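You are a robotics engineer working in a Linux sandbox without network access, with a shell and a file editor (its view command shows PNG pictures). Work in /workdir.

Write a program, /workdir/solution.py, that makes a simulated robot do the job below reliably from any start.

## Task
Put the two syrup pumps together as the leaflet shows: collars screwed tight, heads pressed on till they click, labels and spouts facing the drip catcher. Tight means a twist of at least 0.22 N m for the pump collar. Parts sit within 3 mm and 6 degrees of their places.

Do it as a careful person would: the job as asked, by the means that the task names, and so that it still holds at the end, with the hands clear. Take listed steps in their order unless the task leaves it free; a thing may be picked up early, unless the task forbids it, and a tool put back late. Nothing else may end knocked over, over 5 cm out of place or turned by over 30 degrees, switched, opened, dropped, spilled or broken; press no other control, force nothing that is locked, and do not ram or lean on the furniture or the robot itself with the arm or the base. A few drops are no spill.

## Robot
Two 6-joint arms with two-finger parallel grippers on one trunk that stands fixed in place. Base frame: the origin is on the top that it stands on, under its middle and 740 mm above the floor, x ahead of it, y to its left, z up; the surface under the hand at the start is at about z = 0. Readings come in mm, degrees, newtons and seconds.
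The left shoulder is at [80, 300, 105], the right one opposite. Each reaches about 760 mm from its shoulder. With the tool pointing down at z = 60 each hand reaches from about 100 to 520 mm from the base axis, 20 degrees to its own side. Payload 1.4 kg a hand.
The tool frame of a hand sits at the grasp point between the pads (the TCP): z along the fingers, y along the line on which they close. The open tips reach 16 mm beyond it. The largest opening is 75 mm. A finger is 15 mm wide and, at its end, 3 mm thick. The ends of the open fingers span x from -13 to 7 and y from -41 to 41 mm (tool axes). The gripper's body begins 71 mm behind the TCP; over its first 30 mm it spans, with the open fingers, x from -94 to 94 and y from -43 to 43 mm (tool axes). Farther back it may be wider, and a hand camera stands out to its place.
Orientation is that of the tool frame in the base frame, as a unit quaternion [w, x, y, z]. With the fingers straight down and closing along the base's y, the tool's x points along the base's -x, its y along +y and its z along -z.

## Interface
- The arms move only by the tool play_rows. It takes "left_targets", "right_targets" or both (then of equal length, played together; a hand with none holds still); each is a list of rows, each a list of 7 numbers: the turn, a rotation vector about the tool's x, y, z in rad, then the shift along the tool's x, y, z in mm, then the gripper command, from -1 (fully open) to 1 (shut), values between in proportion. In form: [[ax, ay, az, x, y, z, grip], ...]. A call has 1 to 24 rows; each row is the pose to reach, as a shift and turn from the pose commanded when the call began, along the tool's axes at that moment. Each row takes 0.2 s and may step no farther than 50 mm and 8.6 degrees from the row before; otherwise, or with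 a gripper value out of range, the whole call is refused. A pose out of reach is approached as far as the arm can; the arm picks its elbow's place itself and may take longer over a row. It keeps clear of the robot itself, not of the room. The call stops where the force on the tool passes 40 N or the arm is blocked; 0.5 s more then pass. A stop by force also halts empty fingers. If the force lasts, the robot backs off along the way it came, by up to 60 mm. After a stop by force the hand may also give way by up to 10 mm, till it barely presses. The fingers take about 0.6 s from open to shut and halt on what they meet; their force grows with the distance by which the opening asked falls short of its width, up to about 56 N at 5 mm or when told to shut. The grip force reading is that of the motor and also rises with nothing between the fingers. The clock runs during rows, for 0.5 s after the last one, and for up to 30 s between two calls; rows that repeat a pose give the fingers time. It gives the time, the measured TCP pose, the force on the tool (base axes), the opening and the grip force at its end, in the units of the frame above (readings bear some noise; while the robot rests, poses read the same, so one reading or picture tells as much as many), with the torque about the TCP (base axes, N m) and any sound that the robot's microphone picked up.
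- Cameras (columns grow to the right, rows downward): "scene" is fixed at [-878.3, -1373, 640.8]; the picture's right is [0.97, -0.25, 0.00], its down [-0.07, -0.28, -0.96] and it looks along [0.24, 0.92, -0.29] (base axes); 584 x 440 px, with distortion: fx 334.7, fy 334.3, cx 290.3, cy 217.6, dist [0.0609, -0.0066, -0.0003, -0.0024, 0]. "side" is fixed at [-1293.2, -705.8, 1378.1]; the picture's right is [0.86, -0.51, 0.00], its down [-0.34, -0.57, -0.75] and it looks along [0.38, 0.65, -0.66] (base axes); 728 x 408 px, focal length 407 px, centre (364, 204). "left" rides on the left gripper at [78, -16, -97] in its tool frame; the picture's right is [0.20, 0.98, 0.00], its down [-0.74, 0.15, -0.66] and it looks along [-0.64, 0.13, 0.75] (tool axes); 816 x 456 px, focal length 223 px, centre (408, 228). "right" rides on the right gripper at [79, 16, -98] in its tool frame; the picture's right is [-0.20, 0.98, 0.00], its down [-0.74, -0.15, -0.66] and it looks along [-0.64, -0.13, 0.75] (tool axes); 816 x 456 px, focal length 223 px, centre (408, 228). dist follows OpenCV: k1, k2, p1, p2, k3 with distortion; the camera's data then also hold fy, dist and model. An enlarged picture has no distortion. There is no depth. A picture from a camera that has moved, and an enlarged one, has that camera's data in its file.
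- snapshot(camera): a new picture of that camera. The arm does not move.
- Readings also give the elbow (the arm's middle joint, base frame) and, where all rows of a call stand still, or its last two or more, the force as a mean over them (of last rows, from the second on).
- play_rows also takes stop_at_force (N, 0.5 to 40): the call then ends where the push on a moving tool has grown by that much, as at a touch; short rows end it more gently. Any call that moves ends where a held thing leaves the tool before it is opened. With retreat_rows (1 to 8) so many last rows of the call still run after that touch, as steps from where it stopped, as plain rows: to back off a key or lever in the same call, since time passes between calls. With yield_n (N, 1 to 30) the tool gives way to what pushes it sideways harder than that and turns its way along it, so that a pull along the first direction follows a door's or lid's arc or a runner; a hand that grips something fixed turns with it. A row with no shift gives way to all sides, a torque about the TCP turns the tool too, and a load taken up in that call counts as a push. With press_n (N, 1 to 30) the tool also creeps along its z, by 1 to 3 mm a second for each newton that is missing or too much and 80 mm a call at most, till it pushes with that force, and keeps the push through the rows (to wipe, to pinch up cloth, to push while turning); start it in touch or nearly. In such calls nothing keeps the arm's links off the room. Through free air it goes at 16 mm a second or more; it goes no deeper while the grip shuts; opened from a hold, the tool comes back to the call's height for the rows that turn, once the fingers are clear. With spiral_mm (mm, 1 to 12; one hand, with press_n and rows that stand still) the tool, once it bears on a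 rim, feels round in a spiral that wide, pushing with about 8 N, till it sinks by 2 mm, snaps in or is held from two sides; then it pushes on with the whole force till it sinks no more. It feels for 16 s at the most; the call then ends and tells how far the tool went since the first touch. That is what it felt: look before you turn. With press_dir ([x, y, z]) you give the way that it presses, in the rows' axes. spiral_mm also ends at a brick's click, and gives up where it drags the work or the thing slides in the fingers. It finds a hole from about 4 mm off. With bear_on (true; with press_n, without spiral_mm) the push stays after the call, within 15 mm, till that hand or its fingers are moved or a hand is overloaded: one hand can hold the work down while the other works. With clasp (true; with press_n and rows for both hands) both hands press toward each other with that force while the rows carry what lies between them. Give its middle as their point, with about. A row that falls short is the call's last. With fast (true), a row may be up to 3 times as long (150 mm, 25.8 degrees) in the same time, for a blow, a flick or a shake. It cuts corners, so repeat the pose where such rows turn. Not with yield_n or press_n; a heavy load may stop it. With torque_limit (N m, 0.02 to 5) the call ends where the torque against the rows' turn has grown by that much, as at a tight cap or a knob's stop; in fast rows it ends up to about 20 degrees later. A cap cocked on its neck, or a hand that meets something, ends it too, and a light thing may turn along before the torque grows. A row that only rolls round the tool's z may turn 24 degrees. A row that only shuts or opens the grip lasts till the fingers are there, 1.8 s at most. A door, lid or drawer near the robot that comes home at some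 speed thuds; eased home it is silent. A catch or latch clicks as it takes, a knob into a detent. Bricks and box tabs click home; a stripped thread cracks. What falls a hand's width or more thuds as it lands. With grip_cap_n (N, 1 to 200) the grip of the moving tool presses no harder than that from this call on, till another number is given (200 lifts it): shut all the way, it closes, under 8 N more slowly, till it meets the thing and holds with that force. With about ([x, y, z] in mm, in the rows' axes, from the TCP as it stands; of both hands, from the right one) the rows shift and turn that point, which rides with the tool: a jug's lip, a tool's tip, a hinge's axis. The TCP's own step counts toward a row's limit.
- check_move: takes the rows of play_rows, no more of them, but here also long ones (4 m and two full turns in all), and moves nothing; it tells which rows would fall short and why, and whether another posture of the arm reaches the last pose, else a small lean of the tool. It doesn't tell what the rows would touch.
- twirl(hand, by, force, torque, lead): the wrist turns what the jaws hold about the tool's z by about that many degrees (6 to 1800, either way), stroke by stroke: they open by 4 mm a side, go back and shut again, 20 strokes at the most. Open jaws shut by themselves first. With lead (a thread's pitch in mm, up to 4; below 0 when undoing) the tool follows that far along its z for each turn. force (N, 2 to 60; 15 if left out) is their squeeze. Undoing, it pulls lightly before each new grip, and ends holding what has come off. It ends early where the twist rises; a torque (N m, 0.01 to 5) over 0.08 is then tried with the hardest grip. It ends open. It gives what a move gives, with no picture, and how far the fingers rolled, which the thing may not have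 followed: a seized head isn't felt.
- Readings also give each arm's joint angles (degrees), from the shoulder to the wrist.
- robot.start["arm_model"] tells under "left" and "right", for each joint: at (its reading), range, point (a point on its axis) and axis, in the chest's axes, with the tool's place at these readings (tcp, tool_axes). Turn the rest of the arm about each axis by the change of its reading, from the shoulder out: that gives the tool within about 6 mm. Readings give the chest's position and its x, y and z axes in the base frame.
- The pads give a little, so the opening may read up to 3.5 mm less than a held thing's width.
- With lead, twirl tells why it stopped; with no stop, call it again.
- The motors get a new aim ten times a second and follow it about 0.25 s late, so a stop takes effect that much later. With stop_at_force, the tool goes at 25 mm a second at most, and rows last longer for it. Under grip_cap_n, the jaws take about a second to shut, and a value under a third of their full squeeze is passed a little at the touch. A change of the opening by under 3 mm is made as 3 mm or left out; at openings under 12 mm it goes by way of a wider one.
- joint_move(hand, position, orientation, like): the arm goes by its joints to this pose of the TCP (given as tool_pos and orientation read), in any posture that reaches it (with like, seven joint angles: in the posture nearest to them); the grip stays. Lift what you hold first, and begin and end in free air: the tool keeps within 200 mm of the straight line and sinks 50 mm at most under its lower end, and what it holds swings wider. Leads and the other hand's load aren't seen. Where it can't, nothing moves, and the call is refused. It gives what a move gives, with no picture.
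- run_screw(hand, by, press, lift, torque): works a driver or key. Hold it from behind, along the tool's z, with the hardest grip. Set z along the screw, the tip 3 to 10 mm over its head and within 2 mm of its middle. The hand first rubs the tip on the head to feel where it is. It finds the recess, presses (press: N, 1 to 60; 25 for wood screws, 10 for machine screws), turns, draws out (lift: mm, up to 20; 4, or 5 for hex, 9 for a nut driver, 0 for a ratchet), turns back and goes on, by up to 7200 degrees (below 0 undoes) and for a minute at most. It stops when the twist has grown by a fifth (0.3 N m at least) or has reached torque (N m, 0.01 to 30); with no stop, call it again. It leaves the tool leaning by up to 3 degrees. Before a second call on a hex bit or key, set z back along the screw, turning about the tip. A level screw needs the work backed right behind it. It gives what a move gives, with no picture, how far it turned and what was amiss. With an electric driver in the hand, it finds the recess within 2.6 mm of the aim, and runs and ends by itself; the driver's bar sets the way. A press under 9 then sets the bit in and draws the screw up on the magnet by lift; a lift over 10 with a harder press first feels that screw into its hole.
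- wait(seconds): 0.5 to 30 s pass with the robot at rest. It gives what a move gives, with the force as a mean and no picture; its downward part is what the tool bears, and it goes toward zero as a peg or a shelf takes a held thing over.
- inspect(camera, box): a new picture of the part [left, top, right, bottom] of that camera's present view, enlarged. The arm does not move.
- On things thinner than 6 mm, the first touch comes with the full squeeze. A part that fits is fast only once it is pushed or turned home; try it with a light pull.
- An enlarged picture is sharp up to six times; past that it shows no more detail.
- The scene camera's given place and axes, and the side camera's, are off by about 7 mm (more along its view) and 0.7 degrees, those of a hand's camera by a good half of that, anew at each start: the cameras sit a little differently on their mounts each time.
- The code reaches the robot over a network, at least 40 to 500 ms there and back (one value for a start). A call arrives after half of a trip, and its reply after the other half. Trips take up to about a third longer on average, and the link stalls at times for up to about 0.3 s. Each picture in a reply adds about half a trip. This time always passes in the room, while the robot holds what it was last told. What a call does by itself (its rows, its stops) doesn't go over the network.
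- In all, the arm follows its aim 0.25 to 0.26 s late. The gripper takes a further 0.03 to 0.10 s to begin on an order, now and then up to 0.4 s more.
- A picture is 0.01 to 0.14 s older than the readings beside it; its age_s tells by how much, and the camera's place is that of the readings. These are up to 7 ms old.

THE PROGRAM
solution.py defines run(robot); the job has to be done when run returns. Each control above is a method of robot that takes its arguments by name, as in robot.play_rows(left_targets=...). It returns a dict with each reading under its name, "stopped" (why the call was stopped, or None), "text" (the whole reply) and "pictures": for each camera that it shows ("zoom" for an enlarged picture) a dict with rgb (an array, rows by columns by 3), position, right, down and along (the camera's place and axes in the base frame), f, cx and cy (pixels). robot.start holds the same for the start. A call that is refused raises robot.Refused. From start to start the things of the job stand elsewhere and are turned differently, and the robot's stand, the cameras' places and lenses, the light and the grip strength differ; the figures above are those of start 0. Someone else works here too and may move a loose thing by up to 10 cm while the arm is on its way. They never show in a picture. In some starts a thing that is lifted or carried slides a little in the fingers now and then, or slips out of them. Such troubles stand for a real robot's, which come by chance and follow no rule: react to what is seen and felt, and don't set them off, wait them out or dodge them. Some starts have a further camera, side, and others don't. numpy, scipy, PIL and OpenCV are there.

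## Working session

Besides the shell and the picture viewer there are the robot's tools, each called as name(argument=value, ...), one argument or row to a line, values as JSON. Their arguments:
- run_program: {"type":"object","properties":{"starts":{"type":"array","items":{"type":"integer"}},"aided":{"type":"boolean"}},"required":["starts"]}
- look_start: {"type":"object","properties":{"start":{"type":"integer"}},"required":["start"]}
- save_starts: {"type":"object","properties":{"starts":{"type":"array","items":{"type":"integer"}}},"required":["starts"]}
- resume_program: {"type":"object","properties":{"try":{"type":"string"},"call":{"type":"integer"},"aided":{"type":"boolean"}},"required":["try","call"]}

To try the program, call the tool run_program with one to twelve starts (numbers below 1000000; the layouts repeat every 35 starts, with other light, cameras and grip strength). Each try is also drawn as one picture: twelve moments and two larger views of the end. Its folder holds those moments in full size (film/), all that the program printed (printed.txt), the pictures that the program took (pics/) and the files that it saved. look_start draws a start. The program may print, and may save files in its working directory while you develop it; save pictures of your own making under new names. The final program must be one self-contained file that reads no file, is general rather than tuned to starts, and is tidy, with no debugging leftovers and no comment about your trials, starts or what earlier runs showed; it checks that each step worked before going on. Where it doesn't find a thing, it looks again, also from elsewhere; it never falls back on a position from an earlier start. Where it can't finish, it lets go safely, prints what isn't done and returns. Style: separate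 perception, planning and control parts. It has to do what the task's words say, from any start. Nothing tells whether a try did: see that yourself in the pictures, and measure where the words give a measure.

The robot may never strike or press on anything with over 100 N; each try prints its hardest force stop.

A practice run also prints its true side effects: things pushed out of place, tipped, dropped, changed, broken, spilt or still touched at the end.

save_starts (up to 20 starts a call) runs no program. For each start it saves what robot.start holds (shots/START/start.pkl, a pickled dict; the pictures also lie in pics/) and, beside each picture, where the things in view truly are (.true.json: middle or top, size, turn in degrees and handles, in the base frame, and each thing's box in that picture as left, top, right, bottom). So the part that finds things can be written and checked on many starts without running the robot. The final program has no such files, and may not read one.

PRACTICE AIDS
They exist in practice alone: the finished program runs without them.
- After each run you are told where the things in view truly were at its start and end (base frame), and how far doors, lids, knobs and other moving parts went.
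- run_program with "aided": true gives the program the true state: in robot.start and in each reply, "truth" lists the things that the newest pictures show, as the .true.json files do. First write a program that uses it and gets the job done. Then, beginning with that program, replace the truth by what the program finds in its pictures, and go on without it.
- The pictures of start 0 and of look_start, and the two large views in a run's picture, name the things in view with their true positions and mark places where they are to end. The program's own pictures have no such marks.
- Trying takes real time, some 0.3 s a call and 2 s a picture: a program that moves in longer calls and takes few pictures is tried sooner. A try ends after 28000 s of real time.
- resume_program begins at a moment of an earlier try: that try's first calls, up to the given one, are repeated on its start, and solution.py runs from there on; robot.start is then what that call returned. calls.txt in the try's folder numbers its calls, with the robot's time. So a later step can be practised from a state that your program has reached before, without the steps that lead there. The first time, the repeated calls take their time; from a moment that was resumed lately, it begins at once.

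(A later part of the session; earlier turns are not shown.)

```bash
cd /workdir && for s in 20 21 24; do echo == $s; grep "SETBACK\|missing\|SOUND.*thud\|searched\|push\|blocked" runs/042_start$s/notes.txt | cut -c1-110 | sed 's/Traceback.*//'; done
```

```text
== 20
40 t87 survey missing []
71 t162   lower left 10.5 asked 9.2 push 0.0 side [ 1.3 -0.6] strain [ 0.  -0.2  0.4]
72 t164   lower left 6.8 asked 6.2 push 0.0 side [-0.6  0.5] strain [ 0.  -0.2  0.6]
73 t165   lower left 5.6 asked 3.2 push 0.0 side [-1.1 -0.5] strain [ 0.1 -0.2 -0.4]
74 t167   lower left 3.2 asked 0.2 push 0.0 side [-0.6 -1.2] strain [ 0.  -0.  -0.8]
75 t168   lower left 3.1 asked -2.3 push 0.0 side [-0.7 -1.3] strain [ 0.3 -0.2 -1.9]
76 t170   lower left 2.8 asked 0.6 push 1.5 side [-0.7 -0.9] strain [ 0.  -0.1 -2.1]
85 t186   lower left 24.0 asked 22.7 push 0.0 side [-0.6  0.5] strain [-0.2  0.1 -1. ]
86 t188   lower left 19.4 asked 17.7 push 0.0 side [-0.2  0. ] strain [ 0.  -0.3 -0.8]
87 t189   lower left 13.3 asked 12.7 push 0.0 side [-0.4 -0.2] strain [-0.1 -0.2 -0.4]
88 t191   lower left 10.1 asked 7.7 push 0.0 side [ 0.7 -1.7] strain [-0.1  0.  -1.3]
89 t192   lower left 4.6 asked 2.7 push 0.0 side [-0.4  0.3] strain [-0.  -0.  -1.1]
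90 t193   lower left 0.9 asked -1.8 push 0.0 side [ 0.8 -0.6] strain [ 0.1 -0.1 -1.2]
91 t195   lower left -0.8 asked -3.3 push 0.0 side [0.6 0.3] strain [ 0.1 -0.2 -1.2]
124 t252   lower left 12.3 asked 13.8 push 0.0 side [-1.1  0. ] strain [-0.2 -0.1  0.1]
125 t253   lower left 9.0 asked 10.8 push 0.0 side [-0.8 -0.6] strain [-0.1  0.   0.3]
126 t254   lower left 8.9 asked 7.8 push 0.0 side [-0.8 -0.6] strain [ 0.1 -0.4 -1.3]
127 t256   lower left 8.8 asked 4.8 push 0.0 side [-0.8 -0.6] strain [ 0.2 -0.8 -2.9]
128 t257   lower left 8.7 asked 6.3 push 1.5 side [-0.9 -0.6] strain [ 0.2 -0.6 -3.6]
161 t304   lower left 46.0 asked 46.8 push 0.0 side [ 0.4 -0.4] strain [-0.   0.   0.4]
162 t306   lower left 41.8 asked 43.8 push 0.0 side [-1.1 -0.2] strain [0.2 0.1 0.9]
163 t307   lower left 38.4 asked 40.8 push 0.0 side [-0.9 -0.1] strain [0.2 0.2 1.2]
164 t308   lower left 35.4 asked 37.8 push 0.0 side [-0.5 -0. ] strain [0.1 0.2 1.1]
165 t310   lower left 31.9 asked 34.8 push 0.0 side [-0.6 -0.2] strain [-0.1  0.3  0.9]
166 t311   lower left 28.9 asked 31.8 push 0.0 side [-0.5 -0.5] strain [-0.1  0.3  1. ]
167 t313   lower left 27.2 asked 28.8 push 0.0 side [-0.6 -0.6] strain [0.1 0.1 0.6]
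168 t314   lower left 24.2 asked 25.8 push 0.0 side [-0.6 -0.7] strain [0.1 0.2 0.7]
169 t316   lower left 21.4 asked 22.8 push 0.0 side [-0.3 -0.4] strain [0.1 0.1 0.8]
170 t317   lower left 18.3 asked 19.8 push 0.0 side [-0.3 -0.4] strain [0.  0.1 0.8]
171 t318   lower left 16.3 asked 16.8 push 0.0 side [ 0.1 -0.6] strain [0.2 0.  0.7]
172 t320   lower left 12.7 asked 13.8 push 0.0 side [-0.4 -0.6] strain [0.2 0.1 0.8]
173 t321   lower left 11.1 asked 10.8 push 0.0 side [-0.  -0.7] strain [ 0.2 -0.1  0.4]
174 t323   lower left 8.1 asked 7.8 push 0.0 side [ 0.7 -0.5] strain [0.1 0.  0.7]
175 t324   lower left 4.1 asked 4.8 push 0.0 side [-0.1 -0.4] strain [0.2 0.1 0.9]
176 t326   lower left 3.6 asked 1.8 push 0.0 side [-0.1 -0.1] strain [ 0.4 -0.3  0. ]
177 t327   lower left 2.9 asked 1.1 push 1.5 side [-1.1  0.3] strain [ 0.  -0.3 -2.1]
178 t328   lower left 3.0 asked 0.4 push 3.0 side [-1.7  0. ] strain [ 0.2 -0.4 -3.9]
206 t377   lower left 15.1 asked 13.9 push 0.0 side [ 2.5 -0.3] strain [-0.2  0.1  1.3]
207 t379   lower left 11.0 asked 10.9 push 0.0 side [ 1.3 -1.9] strain [-0.3  0.1  1.6]
208 t380   lower left 10.4 asked 7.9 push 0.0 side [ 1.5 -1.5] strain [-0.1  0.2  0.5]
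209 t382   lower left 8.6 asked 7.9 push 1.5 side [ 0.7 -1.9] strain [-0.2  0.1 -0.2]
210 t383   lower left 8.6 asked 4.9 push 0.0 side [ 0.8 -1.7] strain [0.2 0.5 0.1]
211 t384   lower left 8.7 asked 6.1 push 1.5 side [ 1.3 -2.1] strain [-0.   0.4 -0.9]
248 t436   lower left 45.0 asked 47.3 push 0.0 side [0.8 0.1] strain [-0.2 -0.2  0.9]
249 t437   lower left 41.0 asked 44.3 push 0.0 side [ 0.7 -0. ] strain [-0.2 -0.2  1.4]
250 t439   lower left 38.1 asked 41.3 push 0.0 side [ 0.3 -0.6] strain [-0.1 -0.2  1.2]
251 t440   lower left 34.6 asked 38.3 push 0.0 side [ 0.9 -0.5] strain [-0.3 -0.1  1.5]
252 t442   lower left 32.4 asked 35.3 push 0.0 side [ 0.9 -0.2] strain [-0.2 -0.1  1.4]
253 t443   lower left 28.2 asked 32.3 push 0.0 side [ 1.  -0.4] strain [-0.4 -0.3  1.6]
254 t444   lower left 26.0 asked 29.3 push 0.0 side [ 1.1 -0.8] strain [-0.4 -0.1  1.3]
255 t446   lower left 23.3 asked 26.3 push 0.0 side [ 0.6 -0.5] strain [-0.3 -0.1  1.2]
256 t447   lower left 19.4 asked 23.3 push 0.0 side [ 0.6 -0.1] strain [-0.4 -0.2  1.6]
257 t449   lower left 16.4 asked 20.3 push 0.0 side [ 0.5 -0.2] strain [-0.4 -0.2  1.5]
258 t450   lower left 14.3 asked 17.3 push 0.0 side [ 0.6 -0.1] strain [-0.2 -0.1  1.4]
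259 t452   lower left 11.3 asked 14.3 push 0.0 side [ 0.7 -0.1] strain [-0.2 -0.1  1.5]
260 t453   lower left 9.9 asked 11.3 push 0.0 side [0.8 0.1] strain [0.1 0.1 1.2]
261 t454   lower left 5.6 asked 8.3 push 0.0 side [ 0.8 -0.3] strain [-0.2 -0.1  1.3]
262 t456   lower left 3.3 asked 5.3 push 0.0 side [ 0.9 -0.1] strain [-0.1 -0.1  1.1]
263 t457   lower left 3.1 asked 2.3 push 0.0 side [1.7 0.7] strain [0.1 0.1 0.7]
264 t458   lower left 3.0 asked -0.7 push 0.0 side [1.4 0.8] strain [ 0.5  0.3 -0.2]
265 t460   lower left 2.4 asked 0.5 push 1.5 side [0.7 0.4] strain [ 0.2  0.1 -1.6]
266 t462   lower left 2.1 asked -0.1 push 3.0 side [0.2 0.1] strain [ 0.3  0.1 -3.5]
292 t513   lower left 13.4 asked 14.1 push 0.0 side [-0.5 -0.5] strain [-0.2  0.3  0.1]
293 t514   lower left 9.6 asked 11.1 push 0.0 side [1.1 2. ] strain [-0.2 -0.   0.6]
294 t516   lower left 8.0 asked 8.1 push 0.0 side [0.9 1.9] strain [-0.1  0.3  0.2]
295 t517   lower left 7.4 asked 5.1 push 0.0 side [1.1 1.9] strain [-0.2  0.7 -0.8]
296 t519   lower left 7.1 asked 4.9 push 1.5 side [0.6 2.2] strain [-0.1  0.6 -2.3]
330 t567   lower left 104.6 asked 101.8 push 0.0 side [-0.8 -0.6] strain [-0.6 -0.9  0.6]
331 t569   lower left 94.8 asked 102.1 push 1.5 side [-2.5 -3.8] strain [-0.4 -0.2 -0.1]
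332 t571   lower left 100.5 asked 99.1 push 0.0 side [-0.9 -1.9] strain [-0.5 -0.5  0.6]
333 t572   lower left 100.0 asked 96.1 push 0.0 side [-1.3 -0.6] strain [0.2 0.5 0.4]
334 t574   lower left 90.0 asked 97.5 push 1.5 side [-2.4 -2.4] strain [0.1 0.1 0. ]
335 t575   lower left 96.0 asked 94.5 push 0.0 side [0.1 0.7] strain [-0.5 -0.7  0.9]
336 t577   lower left 95.4 asked 91.5 push 0.0 side [0.4 1. ] strain [-0.3 -0.5  0.7]
337 t578   lower left 85.7 asked 92.9 push 1.5 side [-2.1 -1.4] strain [-0.  -0.3 -0.1]
338 t580   lower left 91.2 asked 89.9 push 0.0 side [0.2 0.2] strain [-0.5 -0.8  0.8]
339 t581   lower left 89.5 asked 86.9 push 0.0 side [-0.3  0.1] strain [-0.1 -0.2  0.5]
340 t583   lower left 86.3 asked 84.0 push 0.0 side [-0.3 -0.1] strain [-0.2 -0.3  0.5]
341 t584   lower left 85.4 asked 81.0 push 0.0 side [ 0.1 -0.1] strain [-0.1 -0.   0.5]
342 t586   lower left 75.8 asked 82.9 push 1.5 side [-2.2 -2.3] strain [ 0.1  0.1 -0.3]
343 t587   lower left 80.7 asked 79.9 push 0.0 side [ 0.5 -0.1] strain [-0.5 -0.8  0.7]
344 t589   lower left 79.1 asked 76.9 push 0.0 side [0.8 0.1] strain [-0.6 -0.9  0.7]
345 t590   lower left 77.2 asked 73.9 push 0.0 side [1.  0.2] strain [-0.4 -0.5  0.5]
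346 t592   lower left 73.3 asked 71.7 push 0.0 side [ 0.9 -0.1] strain [-0.5 -0.8  0.8]
347 t593   lower left 70.9 asked 68.7 push 0.0 side [ 1.  -0.5] strain [-0.5 -0.6  0.6]
348 t594   lower left 68.3 asked 65.7 push 0.0 side [ 0.7 -0.5] strain [-0.2 -0.2  0.4]
349 t596   lower left 65.8 asked 62.8 push 0.0 side [ 0.5 -0.7] strain [-0.1  0.   0.3]
350 t597   lower left 62.8 asked 60.3 push 0.0 side [ 0.4 -0.8] strain [-0.2 -0.1  0.3]
351 t599   lower left 60.3 asked 57.3 push 0.0 side [ 0.4 -1. ] strain [-0.1  0.   0.3]
352 t600   lower left 57.9 asked 54.8 push 0.0 side [ 0.3 -1.1] strain [0.  0.2 0.3]
353 t601   lower left 54.4 asked 52.4 push 0.0 side [-0.3 -1.4] strain [-0.   0.2  0.3]
354 t603   lower left 54.2 asked 49.4 push 0.0 side [ 0.1 -1.1] strain [0.1 0.5 0.1]
355 t604   lower left 47.1 asked 51.7 push 1.5 side [-1.8 -2.8] strain [ 0.3  0.6 -0.7]
356 t606   lower left 51.4 asked 48.7 push 0.0 side [ 0.4 -1.5] strain [-0.1  0.3  0.4]
357 t608   lower left 41.9 asked 48.9 push 1.5 side [-2.6 -4. ] strain [ 0.3  0.8 -0.6]
358 t610   lower left 48.9 asked 45.9 push 0.0 side [-0.6 -0.3] strain [0.3 0.5 0.1]
359 t611   lower left 39.7 asked 46.4 push 1.5 side [-2.7 -2.6] strain [ 0.3  0.3 -0.6]
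360 t613   lower left 45.0 asked 43.4 push 0.0 side [-0.3 -0.8] strain [-0.1  0.   0.5]
361 t615   lower left 37.1 asked 42.5 push 1.5 side [-2.  -2.3] strain [ 0.2  0.3 -0.5]
362 t616   lower left 43.1 asked 39.5 push 0.0 side [0.3 0.1] strain [0.1 0.1 0.3]
363 t618   lower left 35.5 asked 40.6 push 1.5 side [-1.1 -2.1] strain [ 0.2  0.2 -0.5]
364 t620   lower left 39.7 asked 37.6 push 0.0 side [ 1.1 -0.4] strain [-0.3 -0.4  0.5]
365 t621   lower left 32.9 asked 37.2 push 1.5 side [-0.3 -2.6] strain [-0.1 -0.1 -0.5]
366 t623   lower left 35.8 asked 34.2 push 0.0 side [ 1.4 -1.2] strain [-0.4 -0.4  0.5]
367 t625   lower left 27.2 asked 33.3 push 1.5 side [-0.9 -3.6] strain [-0.1  0.3 -0.7]
368 t626   lower left 32.2 asked 30.3 push 0.0 side [ 0.5 -1.5] strain [0.1 0.3 0.2]
369 t628   lower left 26.4 asked 29.7 push 1.5 side [-0.7 -3.1] strain [ 0.3  0.6 -0.9]
370 t630   lower left 30.7 asked 26.7 push 0.0 side [ 0.  -0.8] strain [0.1 0.5 0.3]
371 t632   lower left 22.6 asked 28.2 push 1.5 side [-0.8 -1.8] strain [-0.3 -0.2 -0.2]
372 t633   lower left 28.0 asked 25.2 push 0.0 side [0.5 0.6] strain [-0.   0.1  0.6]
373 t635   lower left 19.6 asked 25.5 push 1.5 side [-1.2 -2. ] strain [-0.4 -0.4 -0.2]
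374 t636   lower left 25.0 asked 22.5 push 0.0 side [0.4 0.3] strain [-0.3 -0.3  0.5]
375 t638   lower left 18.6 asked 22.5 push 1.5 side [-1.5 -1.6] strain [-0.  -0.  -0.6]
376 t640   lower left 23.3 asked 19.5 push 0.0 side [0.7 0.1] strain [-0.4 -0.5  0.5]
377 t642   lower left 17.7 asked 20.8 push 1.5 side [-0.8 -1.8] strain [-0.3 -0.1 -0.6]
378 t643   lower left 21.3 asked 17.8 push 0.0 side [0.5 0.1] strain [-0.3 -0.2  0.4]
379 t645   lower left 16.3 asked 18.8 push 1.5 side [-0.8 -1.7] strain [-0.3 -0.3 -0.6]
380 t646   lower left 20.5 asked 15.8 push 0.0 side [ 0.6 -0.2] strain [-0.   0.2  0.3]
381 t648   lower left 12.9 asked 18.0 push 1.5 side [-1.7 -2.5] strain [-0.2 -0.1 -0.8]
382 t650   lower left 15.5 asked 15.0 push 0.0 side [-0.6 -1.3] strain [-0.2  0.   0.3]
383 t651   lower left 15.5 asked 12.0 push 0.0 side [-0.  -1.3] strain [-0.1  0.2  0. ]
384 t652   lower left 8.5 asked 13.0 push 1.5 side [-2.  -3.2] strain [ 0.1  0.5 -0.8]
385 t654   lower left 11.3 asked 10.0 push 0.0 side [-0.6 -2.3] strain [0.1 0.6 0.3]
386 t655   lower left 13.3 asked 7.0 push 0.0 side [ 0.9 -1. ] strain [-0.1  0.5  0. ]
387 t657   lower left 6.9 asked 10.8 push 1.5 side [-1.7 -2.6] strain [ 0.   0.4 -1. ]
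388 t659   lower left 10.8 asked 7.8 push 0.0 side [-0.1 -1.1] strain [0.1 0.5 0.3]
389 t660   lower left 4.4 asked 8.3 push 1.5 side [-0.8 -1.7] strain [-0.3 -0.1 -0.6]
390 t662   lower left 8.4 asked 5.3 push 0.0 side [0.8 0.1] strain [-0.3 -0.1  0.6]
391 t664   lower left 2.7 asked 5.9 push 1.5 side [-1.1 -1.3] strain [-0.3 -0.4 -0.7]
392 t665   lower left 6.2 asked 3.3 push 0.0 side [-0.4  0.2] strain [ 0.1 -0.   0.3]
393 t667   lower left -0.1 asked 3.7 push 1.5 side [-1.9 -2.4] strain [ 0.4  0.7 -0.7]
429 t725   lower left 104.2 asked 102.7 push 0.0 side [ 0.5 -0.3] strain [ 0.5 -0.5  0.2]
430 t726   lower left 101.3 asked 99.7 push 0.0 side [1.  0.7] strain [ 0.8 -0.6  0.1]
431 t728   lower left 98.0 asked 96.7 push 0.0 side [0.1 0.5] strain [-0.2 -0.1  0.3]
432 t729   lower left 95.4 asked 93.7 push 0.0 side [-0.1  0.9] strain [ 0.4 -0.4 -0.1]
433 t730   lower left 94.2 asked 90.7 push 0.0 side [-0.2  0.8] strain [ 0.8 -0.7 -0.1]
434 t732   lower left 91.4 asked 88.7 push 0.0 side [-0.9  0.9] strain [ 1.4 -1.  -0.2]
435 t733   lower left 88.9 asked 85.9 push 0.0 side [-0.7  0.4] strain [ 0.9 -0.7 -0.1]
436 t735   lower left 87.1 asked 83.4 push 0.0 side [-0.4 -0.3] strain [ 0.6 -0.4 -0. ]
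437 t736   lower left 85.3 asked 81.6 push 0.0 side [-1.1 -0.2] strain [ 1.1 -0.6 -0.1]
438 t738   lower left 83.8 asked 79.8 push 0.0 side [-1.1  0.1] strain [ 1.5 -0.9 -0.2]
439 t739   lower left 81.3 asked 78.3 push 0.0 side [-1.3  1. ] strain [ 2.2 -1.3 -0.4]
440 t740   lower left 78.4 asked 75.8 push 0.0 side [-1.4  0.3] strain [ 1.5 -0.8 -0.2]
441 t742   lower left 75.5 asked 72.9 push 0.0 side [-0.9  0.9] strain [ 1.9 -1.1 -0.3]
442 t743   lower left 71.6 asked 70.0 push 0.0 side [-1.4  0.6] strain [ 1.2 -0.7 -0.3]
443 t744   lower left 69.4 asked 67.0 push 0.0 side [-0.6  1.3] strain [ 2.  -1.2 -0.4]
444 t746   lower left 66.8 asked 64.0 push 0.0 side [-0.8  0.8] strain [ 1.3 -0.9 -0.2]
445 t747   lower left 65.4 asked 61.3 push 0.0 side [-0.3  1.1] strain [ 1.6 -1.1 -0.3]
446 t749   lower left 63.6 asked 59.9 push 0.0 side [0.  0.1] strain [ 0.6 -0.5 -0. ]
447 t750   lower left 61.6 asked 58.1 push 0.0 side [-0.2  0.1] strain [ 0.4 -0.4 -0. ]
448 t752   lower left 60.4 asked 56.1 push 0.0 side [0.1 0.1] strain [ 1.4 -1.  -0.2]
449 t753   lower left 59.3 asked 54.9 push 0.0 side [-0.1 -0.4] strain [ 0.8 -0.6 -0.1]
450 t754   lower left 57.2 asked 53.8 push 0.0 side [ 0.  -0.8] strain [-0.1 -0.2  0.2]
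451 t756   lower left 54.2 asked 51.7 push 0.0 side [-0.7  0.2] strain [ 1.1 -0.8 -0.2]
452 t757   lower left 51.7 asked 48.7 push 0.0 side [-0.9 -0.3] strain [ 1.3 -0.8 -0.2]
453 t758   lower left 48.5 asked 46.2 push 0.0 side [-1.6 -0.3] strain [ 1.6 -0.8 -0.2]
454 t760   lower left 45.9 asked 43.2 push 0.0 side [-0.9  0.1] strain [ 1.7 -1.  -0.4]
455 t761   lower left 43.0 asked 40.4 push 0.0 side [-0.9 -0.8] strain [ 0.5 -0.2 -0.1]
456 t763   lower left 40.3 asked 37.5 push 0.0 side [-1.  -0.2] strain [ 1.5 -0.8 -0.2]
457 t764   lower left 36.1 asked 34.8 push 0.0 side [-1.5  0.5] strain [ 1.8 -0.9 -0.5]
458 t765   lower left 34.7 asked 31.8 push 0.0 side [-0.3  0.4] strain [ 1.5 -0.9 -0.3]
459 t767   lower left 34.5 asked 29.2 push 0.0 side [-0.7  0.5] strain [ 2.3 -1.2 -0.7]
460 t768   lower left 22.5 asked 32.0 push 1.5 side [-1.9  2. ] strain [ 0.4 -0.5 -0.8]
461 t770   lower left 26.7 asked 29.0 push 0.0 side [-1.7  0.6] strain [ 1.4 -0.9 -0.2]
462 t771   lower left 27.4 asked 26.0 push 0.0 side [-1.3 -0. ] strain [ 1.7 -1.1 -0.2]
463 t773   lower left 26.1 asked 23.0 push 0.0 side [-1.2  0.7] strain [ 3.5 -2.  -0.5]
464 t774   lower left 23.7 asked 20.6 push 0.0 side [-1.3  0.6] strain [ 3.7 -2.2 -0.5]
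465 t776   lower left 21.3 asked 18.2 push 0.0 side [-1.5  0.7] strain [ 4.  -2.4 -0.6]
466 t777   lower left 18.9 asked 15.8 push 0.0 side [-1.4 -0.3] strain [ 2.8 -1.6 -0.3]
467 t778   lower left 16.1 asked 13.4 push 0.0 side [-1.   0.1] strain [ 2.7 -1.7 -0.4]
468 t780   lower left 13.1 asked 10.6 push 0.0 side [-0.8 -0.7] strain [ 1.5 -1.  -0.1]
469 t781   lower left 11.7 asked 7.6 push 0.0 side [-1.4 -0.4] strain [ 3.5 -1.9 -0.4]
470 t783   lower left 9.9 asked 6.2 push 0.0 side [-1.2 -0.2] strain [ 2.8 -1.5 -0.3]
471 t784   lower left 8.3 asked 4.4 push 0.0 side [-1.1 -0.2] strain [ 3.1 -1.6 -0.3]
< truncated lines 176-756 >
...3.9 asked 74.6 push 1.5 side [-1.   0.7] strain [-0.4 -0.1 -0.2]
395 t705   lower left 72.0 asked 71.6 push 0.0 side [-0.5  0.9] strain [-0.6 -0.3  0.4]
396 t706   lower left 73.2 asked 68.6 push 0.0 side [0.1 0.2] strain [-0.4  0.1  0.4]
397 t708   lower left 58.2 asked 70.7 push 1.5 side [-0.5 -0.6] strain [0.2 0.5 0.2]
398 t709   lower left 68.7 asked 67.7 push 0.0 side [-1.1  1. ] strain [0.1 0.  0.3]
399 t711   lower left 68.2 asked 64.7 push 0.0 side [-1.3  1.5] strain [0.4 0.1 0.5]
400 t712   lower left 54.3 asked 65.7 push 1.5 side [-1.6  1.4] strain [-0.4 -0.5 -0. ]
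401 t714   lower left 63.7 asked 62.7 push 0.0 side [-0.9  1.3] strain [-0.5 -0.3  0.4]
402 t716   lower left 63.9 asked 59.7 push 0.0 side [-0.7  1.1] strain [-0.3 -0.1  0.4]
403 t717   lower left 50.4 asked 61.4 push 1.5 side [-1.1  0.9] strain [-0.8 -0.6 -0.2]
404 t719   lower left 58.9 asked 58.4 push 0.0 side [-0.4  0.2] strain [-0.2  0.1  0.3]
405 t720   lower left 59.8 asked 55.4 push 0.0 side [0.  0.5] strain [-0.9 -0.3  0.3]
406 t722   lower left 46.6 asked 57.3 push 1.5 side [-0.6 -0.6] strain [-0.1  0.3 -0.1]
407 t724   lower left 52.3 asked 54.3 push 0.0 side [-0.8  0.5] strain [0.1 0.2 1. ]
408 t725   lower left 55.7 asked 51.3 push 0.0 side [-0.6  1.2] strain [-1.  -0.4  0.1]
409 t727   lower left 41.7 asked 53.2 push 1.5 side [-0.6  1.1] strain [-1.8 -1.1  0.2]
410 t728   lower left 50.7 asked 50.2 push 0.0 side [-0.8  1.1] strain [-0.6 -0.4  0.5]
411 t730   lower left 50.4 asked 47.2 push 0.0 side [-1.1  1. ] strain [ 0.2 -0.1  0.4]
412 t732   lower left 38.4 asked 47.9 push 1.5 side [-1.1  0.3] strain [-0.3 -0.2 -0.1]
413 t733   lower left 47.2 asked 44.9 push 0.0 side [-0.4 -0.2] strain [0.2 0.2 0.2]
414 t735   lower left 33.8 asked 44.7 push 1.5 side [-0.9 -0.1] strain [-0.5 -0.3  0.1]
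415 t737   lower left 41.0 asked 41.7 push 0.0 side [-0.6  0.2] strain [-0.   0.3  0.9]
416 t738   lower left 43.0 asked 38.7 push 0.0 side [-0.9  1.4] strain [-0.4 -0.2  0.7]
417 t740   lower left 32.0 asked 40.5 push 1.5 side [-1.4  0.7] strain [-0.5 -0.2 -0.4]
418 t742   lower left 39.0 asked 37.5 push 0.0 side [-1.4  1. ] strain [0.4 0.4 0.4]
419 t744   lower left 27.8 asked 36.5 push 1.5 side [-1.7  0.9] strain [-0.  -0.1 -0. ]
420 t745   lower left 35.9 asked 33.5 push 0.0 side [-1.   0.8] strain [ 0.2 -0.   0.5]
421 t747   lower left 22.2 asked 33.4 push 1.5 side [-1.6 -0.6] strain [0.9 0.8 0.1]
422 t749   lower left 32.1 asked 30.4 push 0.0 side [-1.1  0.5] strain [0.2 0.3 0.3]
423 t750   lower left 20.9 asked 29.6 push 1.5 side [-1.   0.1] strain [-0.6 -0.1 -0. ]
424 t752   lower left 28.3 asked 26.6 push 0.0 side [-0.5  0.1] strain [-0.1  0.4  0.5]
425 t754   lower left 16.3 asked 25.8 push 1.5 side [-1.5 -0.1] strain [ 0.2  0.4 -0.2]
426 t756   lower left 22.2 asked 22.8 push 0.0 side [-1.1 -0.1] strain [0.7 0.8 0.8]
427 t757   lower left 22.5 asked 19.8 push 0.0 side [-1.1  0.9] strain [-0.1  0.2  0.7]
428 t759   lower left 11.1 asked 20.0 push 1.5 side [-2.2  1.2] strain [-0.1 -0.1 -0.2]
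429 t761   lower left 12.4 asked 17.0 push 0.0 side [-1.1  0.8] strain [-0.7 -0.2  1.2]
430 t762   lower left 14.2 asked 14.0 push 0.0 side [-1.2  1.4] strain [-0.6 -0.3  0.9]
431 t764   lower left 14.5 asked 11.0 push 0.0 side [-1.   1.1] strain [-0.2 -0.   0.5]
432 t765   lower left 2.5 asked 12.0 push 1.5 side [-1.7 -0.1] strain [0.2 0.4 0.1]
433 t767   lower left 10.9 asked 9.5 push 0.0 side [-0.8  0.4] strain [-0.   0.2  0.4]
434 t768   lower left 10.5 asked 6.5 push 0.0 side [-0.6  0.9] strain [-0.8 -0.3  0.3]
435 t770   lower left -1.4 asked 8.0 push 1.5 side [-1.7 -0.7] strain [ 0.6  0.6 -0. ]
471 t832   lower left 13.6 asked 15.7 push 0.0 side [-0.5 -0.1] strain [0.1 0.2 0.6]
472 t833   lower left 9.2 asked 12.7 push 0.0 side [0.5 0.1] strain [0.  0.2 1.3]
473 t834   lower left 6.3 asked 9.7 push 0.0 side [0.5 0.1] strain [0.  0.2 1.3]
474 t836   lower left 4.0 asked 6.7 push 0.0 side [0.4 0.7] strain [0.1 0.1 0.9]
475 t837   lower left 1.8 asked 3.7 push 0.0 side [0.5 0.3] strain [0.1 0.1 0.7]
476 t839   lower left -0.9 asked 1.9 push 0.0 side [0.5 0.7] strain [0.1 0.1 1.1]
514 t901   lower left 16.8 asked 15.5 push 0.0 side [0.4 0.4] strain [0.1 0.1 0.7]
515 t902   lower left 12.8 asked 12.5 push 0.0 side [0.5 0.3] strain [0.  0.3 0.8]
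516 t904   lower left 10.1 asked 9.5 push 0.0 side [ 0.5 -0. ] strain [0.1 0.3 0.8]
517 t905   lower left 7.2 asked 6.5 push 0.0 side [ 0.6 -0.4] strain [0.1 0.3 0.9]
518 t906   lower left 4.2 asked 3.5 push 0.0 side [ 0.7 -0.7] strain [0.1 0.3 1. ]
519 t908   lower left 1.1 asked 0.5 push 0.0 side [ 0.4 -0.4] strain [0.1 0.3 0.9]
520 t909   lower left -1.0 asked -1.0 push 0.0 side [ 0.5 -0.4] strain [-0.1  0.4  1. ]
561 t974   lower left 51.8 asked 46.4 push 0.0 side [-1.1 -0.4] strain [ 0.1 -0.1 -0.4]
562 t976   lower left 47.9 asked 49.3 push 1.5 side [-3.1  1.4] strain [ 0.   0.  -0.2]
563 t977   lower left 48.0 asked 46.3 push 0.0 side [ 1.2 -1.4] strain [-0.1  0.2  1.3]
564 t979   lower left 43.4 asked 45.5 push 1.5 side [-0.6  0.1] strain [-0.   0.1  0.2]
565 t980   lower left 43.1 asked 42.5 push 0.0 side [ 2.1 -1.6] strain [-0.3  0.3  1.4]
566 t982   lower left 42.4 asked 39.5 push 0.0 side [ 1.5 -0.5] strain [-0.1  0.3  0.9]
567 t983   lower left 37.9 asked 39.9 push 1.5 side [-1.   1.8] strain [-0.1  0.2 -0.1]
568 t985   lower left 38.0 asked 36.9 push 0.0 side [0.8 0.5] strain [-0.1  0.3  1.1]
569 t986   lower left 36.1 asked 33.9 push 0.0 side [0.7 0.7] strain [-0.1  0.1  0.6]
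570 t988   lower left 34.0 asked 30.9 push 0.0 side [1.3 0.3] strain [-0.1  0.1  0.7]
571 t989   lower left 31.2 asked 28.5 push 0.0 side [1.5 0.3] strain [-0.2  0.2  0.8]
572 t991   lower left 28.0 asked 25.7 push 0.0 side [1.4 0. ] strain [-0.2  0.3  0.8]
573 t992   lower left 26.1 asked 22.7 push 0.0 side [1.4 0.1] strain [-0.   0.2  0.7]
574 t994   lower left 23.1 asked 20.6 push 0.0 side [1.7 0.3] strain [-0.1  0.1  0.9]
575 t995   lower left 19.7 asked 17.6 push 0.0 side [ 1.3 -0. ] strain [-0.1  0.2  1. ]
576 t996   lower left 16.7 asked 14.6 push 0.0 side [ 1.5 -0.1] strain [-0.1  0.3  1.1]
577 t998   lower left 13.8 asked 11.6 push 0.0 side [ 1.6 -0.1] strain [-0.2  0.3  1. ]
578 t999   lower left 11.3 asked 8.6 push 0.0 side [1.6 0.3] strain [-0.1  0.1  0.8]
579 t1001   lower left 8.5 asked 5.8 push 0.0 side [1.5 0.4] strain [-0.1  0.1  0.8]
580 t1002   lower left 5.2 asked 3.0 push 0.0 side [ 1.3 -0. ] strain [-0.2  0.2  0.9]
581 t1004   lower left 2.5 asked 0.0 push 0.0 side [ 1.2 -0.1] strain [-0.1  0.2  0.8]
582 t1005   lower left 2.0 asked -2.5 push 0.0 side [ 2.1 -0.6] strain [-0.1  0.1  0.6]
583 t1007   lower left 1.7 asked -0.5 push 1.5 side [ 1.  -0.4] strain [-0.3  0.3 -0.9]
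584 t1008   lower left 1.2 asked -0.8 push 3.0 side [ 1.2 -0.2] strain [-0.3  0.3 -2.2]
619 t1064   lower left 39.0 asked 40.5 push 0.0 side [0.5 0.4] strain [-0.3  0.4  1. ]
620 t1066   lower left 35.7 asked 37.5 push 0.0 side [0.1 0.7] strain [-0.3  0.3  1.1]
621 t1067   lower left 34.1 asked 34.5 push 0.0 side [0.  0.2] strain [-0.1  0.3  0.5]
622 t1068   lower left 30.8 asked 31.5 push 0.0 side [0.  0.3] strain [-0.2  0.4  0.9]
623 t1070   lower left 26.6 asked 28.5 push 0.0 side [0.5 0.2] strain [-0.5  0.3  0.8]
624 t1071   lower left 24.3 asked 25.5 push 0.0 side [0.3 0.3] strain [-0.4  0.3  0.7]
625 t1073   lower left 20.4 asked 22.5 push 0.0 side [0.3 0.3] strain [-0.5  0.3  0.8]
626 t1074   lower left 17.8 asked 19.5 push 0.0 side [0. 0.] strain [-0.4  0.3  0.7]
627 t1076   lower left 14.6 asked 16.5 push 0.0 side [0.1 0. ] strain [-0.4  0.3  0.7]
628 t1077   lower left 11.5 asked 13.5 push 0.0 side [0.1 0. ] strain [-0.5  0.3  0.8]
629 t1079   lower left 8.3 asked 10.5 push 0.0 side [0.1 0.1] strain [-0.6  0.2  0.6]
630 t1080   lower left 6.3 asked 7.5 push 0.0 side [-0.1 -0.1] strain [-0.3  0.2  0.5]
631 t1082   lower left 3.0 asked 4.5 push 0.0 side [0.  0.3] strain [-0.4  0.2  0.6]
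632 t1083   lower left 2.5 asked 1.5 push 0.0 side [1.  0.7] strain [-0.3  0.3  0.2]
633 t1085   lower left 2.3 asked -0.9 push 0.0 side [1.  0.5] strain [ 0.   0.4 -0.4]
634 t1086   lower left 1.9 asked -0.2 push 1.5 side [0.4 0.6] strain [-0.2  0.3 -1.9]
635 t1088   lower left 1.4 asked -0.6 push 3.0 side [0.2 0.7] strain [-0.1  0.2 -3.5]
643 t1104 SETBACK the collar isn't where it was~^^^^^^^^^^^^
655 t1124 searched around [380.2 309.6]: missing []
694 t1181   lower left 66.2 asked 66.9 push 0.0 side [1.3 0.9] strain [0.1 0.1 0.6]
695 t1182   lower left 60.5 asked 63.9 push 0.0 side [0.6 0.1] strain [-0.1  0.1  1.4]
696 t1184   lower left 58.4 asked 60.9 push 0.0 side [-0.5 -0.3] strain [0.1 0.1 1.1]
697 t1185   lower left 55.0 asked 57.9 push 0.0 side [-0.3 -0.4] strain [-0.   0.2  1.1]
698 t1187   lower left 51.6 asked 54.9 push 0.0 side [-0.3 -0. ] strain [-0.1  0.1  1. ]
699 t1188   lower left 48.6 asked 51.9 push 0.0 side [-0.4  0.1] strain [-0.1  0.1  1. ]
700 t1190   lower left 46.0 asked 48.9 push 0.0 side [-0.5 -0.1] strain [-0.   0.1  1. ]
701 t1191   lower left 43.3 asked 45.9 push 0.0 side [-0.6 -0.1] strain [0.  0.  0.9]
702 t1193   lower left 39.9 asked 42.9 push 0.0 side [-0.9  0.1] strain [-0.   0.1  0.9]
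703 t1194   lower left 37.6 asked 39.9 push 0.0 side [-0.4 -0.2] strain [0. 0. 1.]
704 t1196   lower left 34.2 asked 36.9 push 0.0 side [-0.2 -0.2] strain [-0.   0.1  1.1]
705 t1197   lower left 31.1 asked 33.9 push 0.0 side [-0.6  0. ] strain [-0.   0.1  1. ]
706 t1199   lower left 27.8 asked 30.9 push 0.0 side [-0.5 -0. ] strain [-0.   0.1  1.2]
707 t1200   lower left 25.8 asked 27.9 push 0.0 side [-0.7 -0.4] strain [0.1 0.1 0.9]
708 t1202   lower left 22.4 asked 24.9 push 0.0 side [-0.2 -0.2] strain [-0.   0.1  1.1]
709 t1203   lower left 18.9 asked 21.9 push 0.0 side [-0.5 -0.2] strain [-0.1  0.1  1.1]
710 t1204   lower left 16.1 asked 18.9 push 0.0 side [-0.9  0.1] strain [-0.   0.1  1. ]
711 t1206   lower left 13.4 asked 15.9 push 0.0 side [-0.5 -0.1] strain [0.  0.1 1. ]
712 t1207   lower left 10.2 asked 12.9 push 0.0 side [-0.9  0.2] strain [0.  0.1 0.9]
713 t1209   lower left 6.9 asked 9.9 push 0.0 side [-0.7  0.1] strain [-0.1  0.2  1.1]
714 t1210   lower left 4.3 asked 6.9 push 0.0 side [-0.3 -0.6] strain [-0.1  0.3  1.1]
715 t1212   lower left 3.5 asked 3.9 push 0.0 side [-0.3 -0.3] strain [ 0.2 -0.2  0.6]
716 t1213   lower left 3.4 asked 0.9 push 0.0 side [-0.9 -0.5] strain [ 0.7 -0.5 -0.2]
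717 t1215   lower left 3.0 asked 0.9 push 1.5 side [-0.7 -0.4] strain [ 0.5 -0.4 -1.6]
718 t1216   lower left 2.5 asked 0.5 push 3.0 side [-1.4  0.1] strain [ 0.4 -0.4 -3.5]
918 t1530   lower left 64.2 asked 65.8 push 0.0 side [ 0.2 -0.2] strain [-0.3 -0.   1.1]
919 t1532   lower left 60.7 asked 62.8 push 0.0 side [-0.3 -0.1] strain [-0.2  0.   1.2]
920 t1534   lower left 58.1 asked 59.8 push 0.0 side [-0.   0.3] strain [-0.1  0.1  1.6]
921 t1535   lower left 55.5 asked 56.8 push 0.0 side [-0.5 -0.1] strain [-0.1  0.1  1.1]
922 t1536   lower left 51.8 asked 53.8 push 0.0 side [-0.3  0.2] strain [-0.1  0.1  1.5]
923 t1538   lower left 48.9 asked 50.8 push 0.0 side [-0.9 -0.2] strain [-0.1  0.1  1.1]
924 t1539   lower left 46.3 asked 47.8 push 0.0 side [-0.1  0.6] strain [-0.1  0.1  1.4]
925 t1541   lower left 43.9 asked 44.8 push 0.0 side [-0.2  0.5] strain [-0.1  0.1  1.2]
926 t1542   lower left 40.1 asked 41.8 push 0.0 side [-1.2  1.1] strain [-0.2  0.   1.1]
927 t1544   lower left 37.8 asked 38.8 push 0.0 side [-1.4  0.6] strain [0.  0.  0.9]
928 t1545   lower left 34.2 asked 35.8 push 0.0 side [-1.1  0.8] strain [-0.1 -0.1  1. ]
929 t1546   lower left 31.9 asked 32.8 push 0.0 side [-1.6  0.4] strain [0.1 0.  0.8]
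930 t1548   lower left 27.9 asked 29.8 push 0.0 side [-1.2  0.5] strain [-0.2 -0.1  1. ]
931 t1550   lower left 25.7 asked 26.8 push 0.0 side [-1.6  0.2] strain [0.  0.  0.8]
932 t1551   lower left 22.4 asked 23.8 push 0.0 side [-1.   0.5] strain [-0.  -0.   1.1]
933 t1552   lower left 19.8 asked 20.8 push 0.0 side [-1.3 -0. ] strain [0.  0.  0.7]
934 t1554   lower left 16.5 asked 17.8 push 0.0 side [-1.8  0.7] strain [0.1 0.  1.1]
935 t1555   lower left 13.9 asked 14.8 push 0.0 side [-2.2  0.5] strain [0.2 0.  0.7]
936 t1557   lower left 11.2 asked 11.8 push 0.0 side [-1.8  0. ] strain [0.1 0.1 0.5]
937 t1558   lower left 7.9 asked 8.8 push 0.0 side [-1.   0.5] strain [-0.1  0.   0.8]
938 t1560   lower left 6.5 asked 5.8 push 0.0 side [-1.   0.1] strain [0.1 0.2 0.3]
939 t1561   lower left 2.7 asked 2.8 push 0.0 side [-0.6 -1. ] strain [-0.1  0.4  0.5]
940 t1562   lower left 2.4 asked 0.1 push 0.0 side [-0.8 -0.8] strain [ 0.3  0.6 -0. ]
941 t1564   lower left 2.1 asked -0.1 push 1.5 side [-1.4 -0.7] strain [ 0.3  0.5 -1.8]
942 t1566   lower left 1.7 asked -0.4 push 3.0 side [-1.6 -0.8] strain [ 0.3  0.5 -3.3]
1112 t1838   lower left 15.3 asked 14.9 push 0.0 side [-0.8 -0.6] strain [ 0.9 -0.1 -3.4]
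1113 t1839   lower left 11.3 asked 11.9 push 0.0 side [0.5 0.2] strain [ 0.6 -0.1 -2.3]
1114 t1841   lower left 9.1 asked 8.9 push 0.0 side [0.5 0. ] strain [ 0.7 -0.2 -3.2]
1115 t1842   lower left 7.4 asked 5.9 push 0.0 side [0.6 0. ] strain [ 1.  -0.2 -4.3]
1116 t1844   lower left 7.3 asked 2.9 push 0.0 side [0.7 0.1] strain [ 1.5 -0.2 -6.7]
1117 t1845   lower left 7.2 asked 4.8 push 1.5 side [0.6 0. ] strain [ 1.2 -0.2 -6.5]
1165 t1919   lower left 12.5 asked 11.3 push 0.0 side [-0.4 -0.1] strain [0.1 0.1 0.8]
1166 t1920   lower left 7.5 asked 8.3 push 0.0 side [-0.1 -0. ] strain [-0.   0.2  1.3]
1167 t1922   lower left 5.9 asked 5.3 push 0.0 side [ 0.4 -0.3] strain [0.2 0.1 1.4]
1168 t1923   lower left 4.6 asked 2.3 push 0.0 side [ 0.6 -0.5] strain [0.1 0.1 0.8]
1169 t1925   lower left 4.0 asked -0.7 push 0.0 side [ 1.  -0.5] strain [ 0.3 -0.1  0.3]
1170 t1926   lower left 3.6 asked 1.5 push 1.5 side [ 0.8 -0.3] strain [-0.2  0.2 -1.2]
1171 t1928   lower left 2.5 asked 1.1 push 3.0 side [-0.7  0.4] strain [ 0.1  0.1 -2.8]
1172 t1930   lower left 3.1 asked -0.0 push 1.5 side [ 0.4 -0.1] strain [ 0.   0.1 -1.4]
1173 t1932   lower left 2.4 asked 0.6 push 3.0 side [ 0.5 -0.2] strain [-0.1  0.3 -2.6]
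1218 t2001   lower left 6.8 asked 11.0 push 0.0 side [ 0.2 -0.7] strain [-0.2  0.1  0.7]
1219 t2002   lower left 5.1 asked 8.0 push 0.0 side [ 0.4 -0.4] strain [ 0.1 -0.2  0.9]
1220 t2004   lower left 4.2 asked 5.0 push 0.0 side [ 0.2 -1. ] strain [ 0.2 -0.1  0.8]
1221 t2005   lower left 3.8 asked 2.0 push 0.0 side [ 0.3 -0.8] strain [ 0.3 -0.   0.1]
1222 t2007   lower left 2.8 asked 1.3 push 1.5 side [-0.1  0.5] strain [ 0.5 -0.1 -1.7]
1223 t2008   lower left 2.8 asked -1.5 push 0.0 side [ 1.1 -0.4] strain [ 0.2  0.  -0.4]
1224 t2010   lower left 2.4 asked 0.3 push 1.5 side [0.7 0.6] strain [ 0.2  0.1 -2.2]
1225 t2012   lower left 1.3 asked -0.1 push 3.0 side [0.3 1.2] strain [ 0.5 -0.2 -3.3]
1226 t2013   lower left 1.3 asked -1.2 push 1.5 side [1.6 0.4] strain [ 0.  -0.1 -1.9]
1227 t2015   lower left 0.9 asked -1.2 push 3.0 side [1.  0.1] strain [ 0.1  0.1 -3.5]
```

```bash
cd /workdir && python3 - <<'E'
import cv2,glob,numpy as np
ims=[cv2.imread(glob.glob(f'runs/042_start23/im{n:04d}*.png')[0]) for n in (170,172,176,265)]
cv2.imwrite('pics/a.png',np.vstack([np.hstack(ims[:2]),np.hstack(ims[2:])]))
E
grep -n "^LABEL" src/b_shapes.py
```

```text
230:LABEL = patch((-20, -28, 58), (40, 0, 0), (0, 0, 34))
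```

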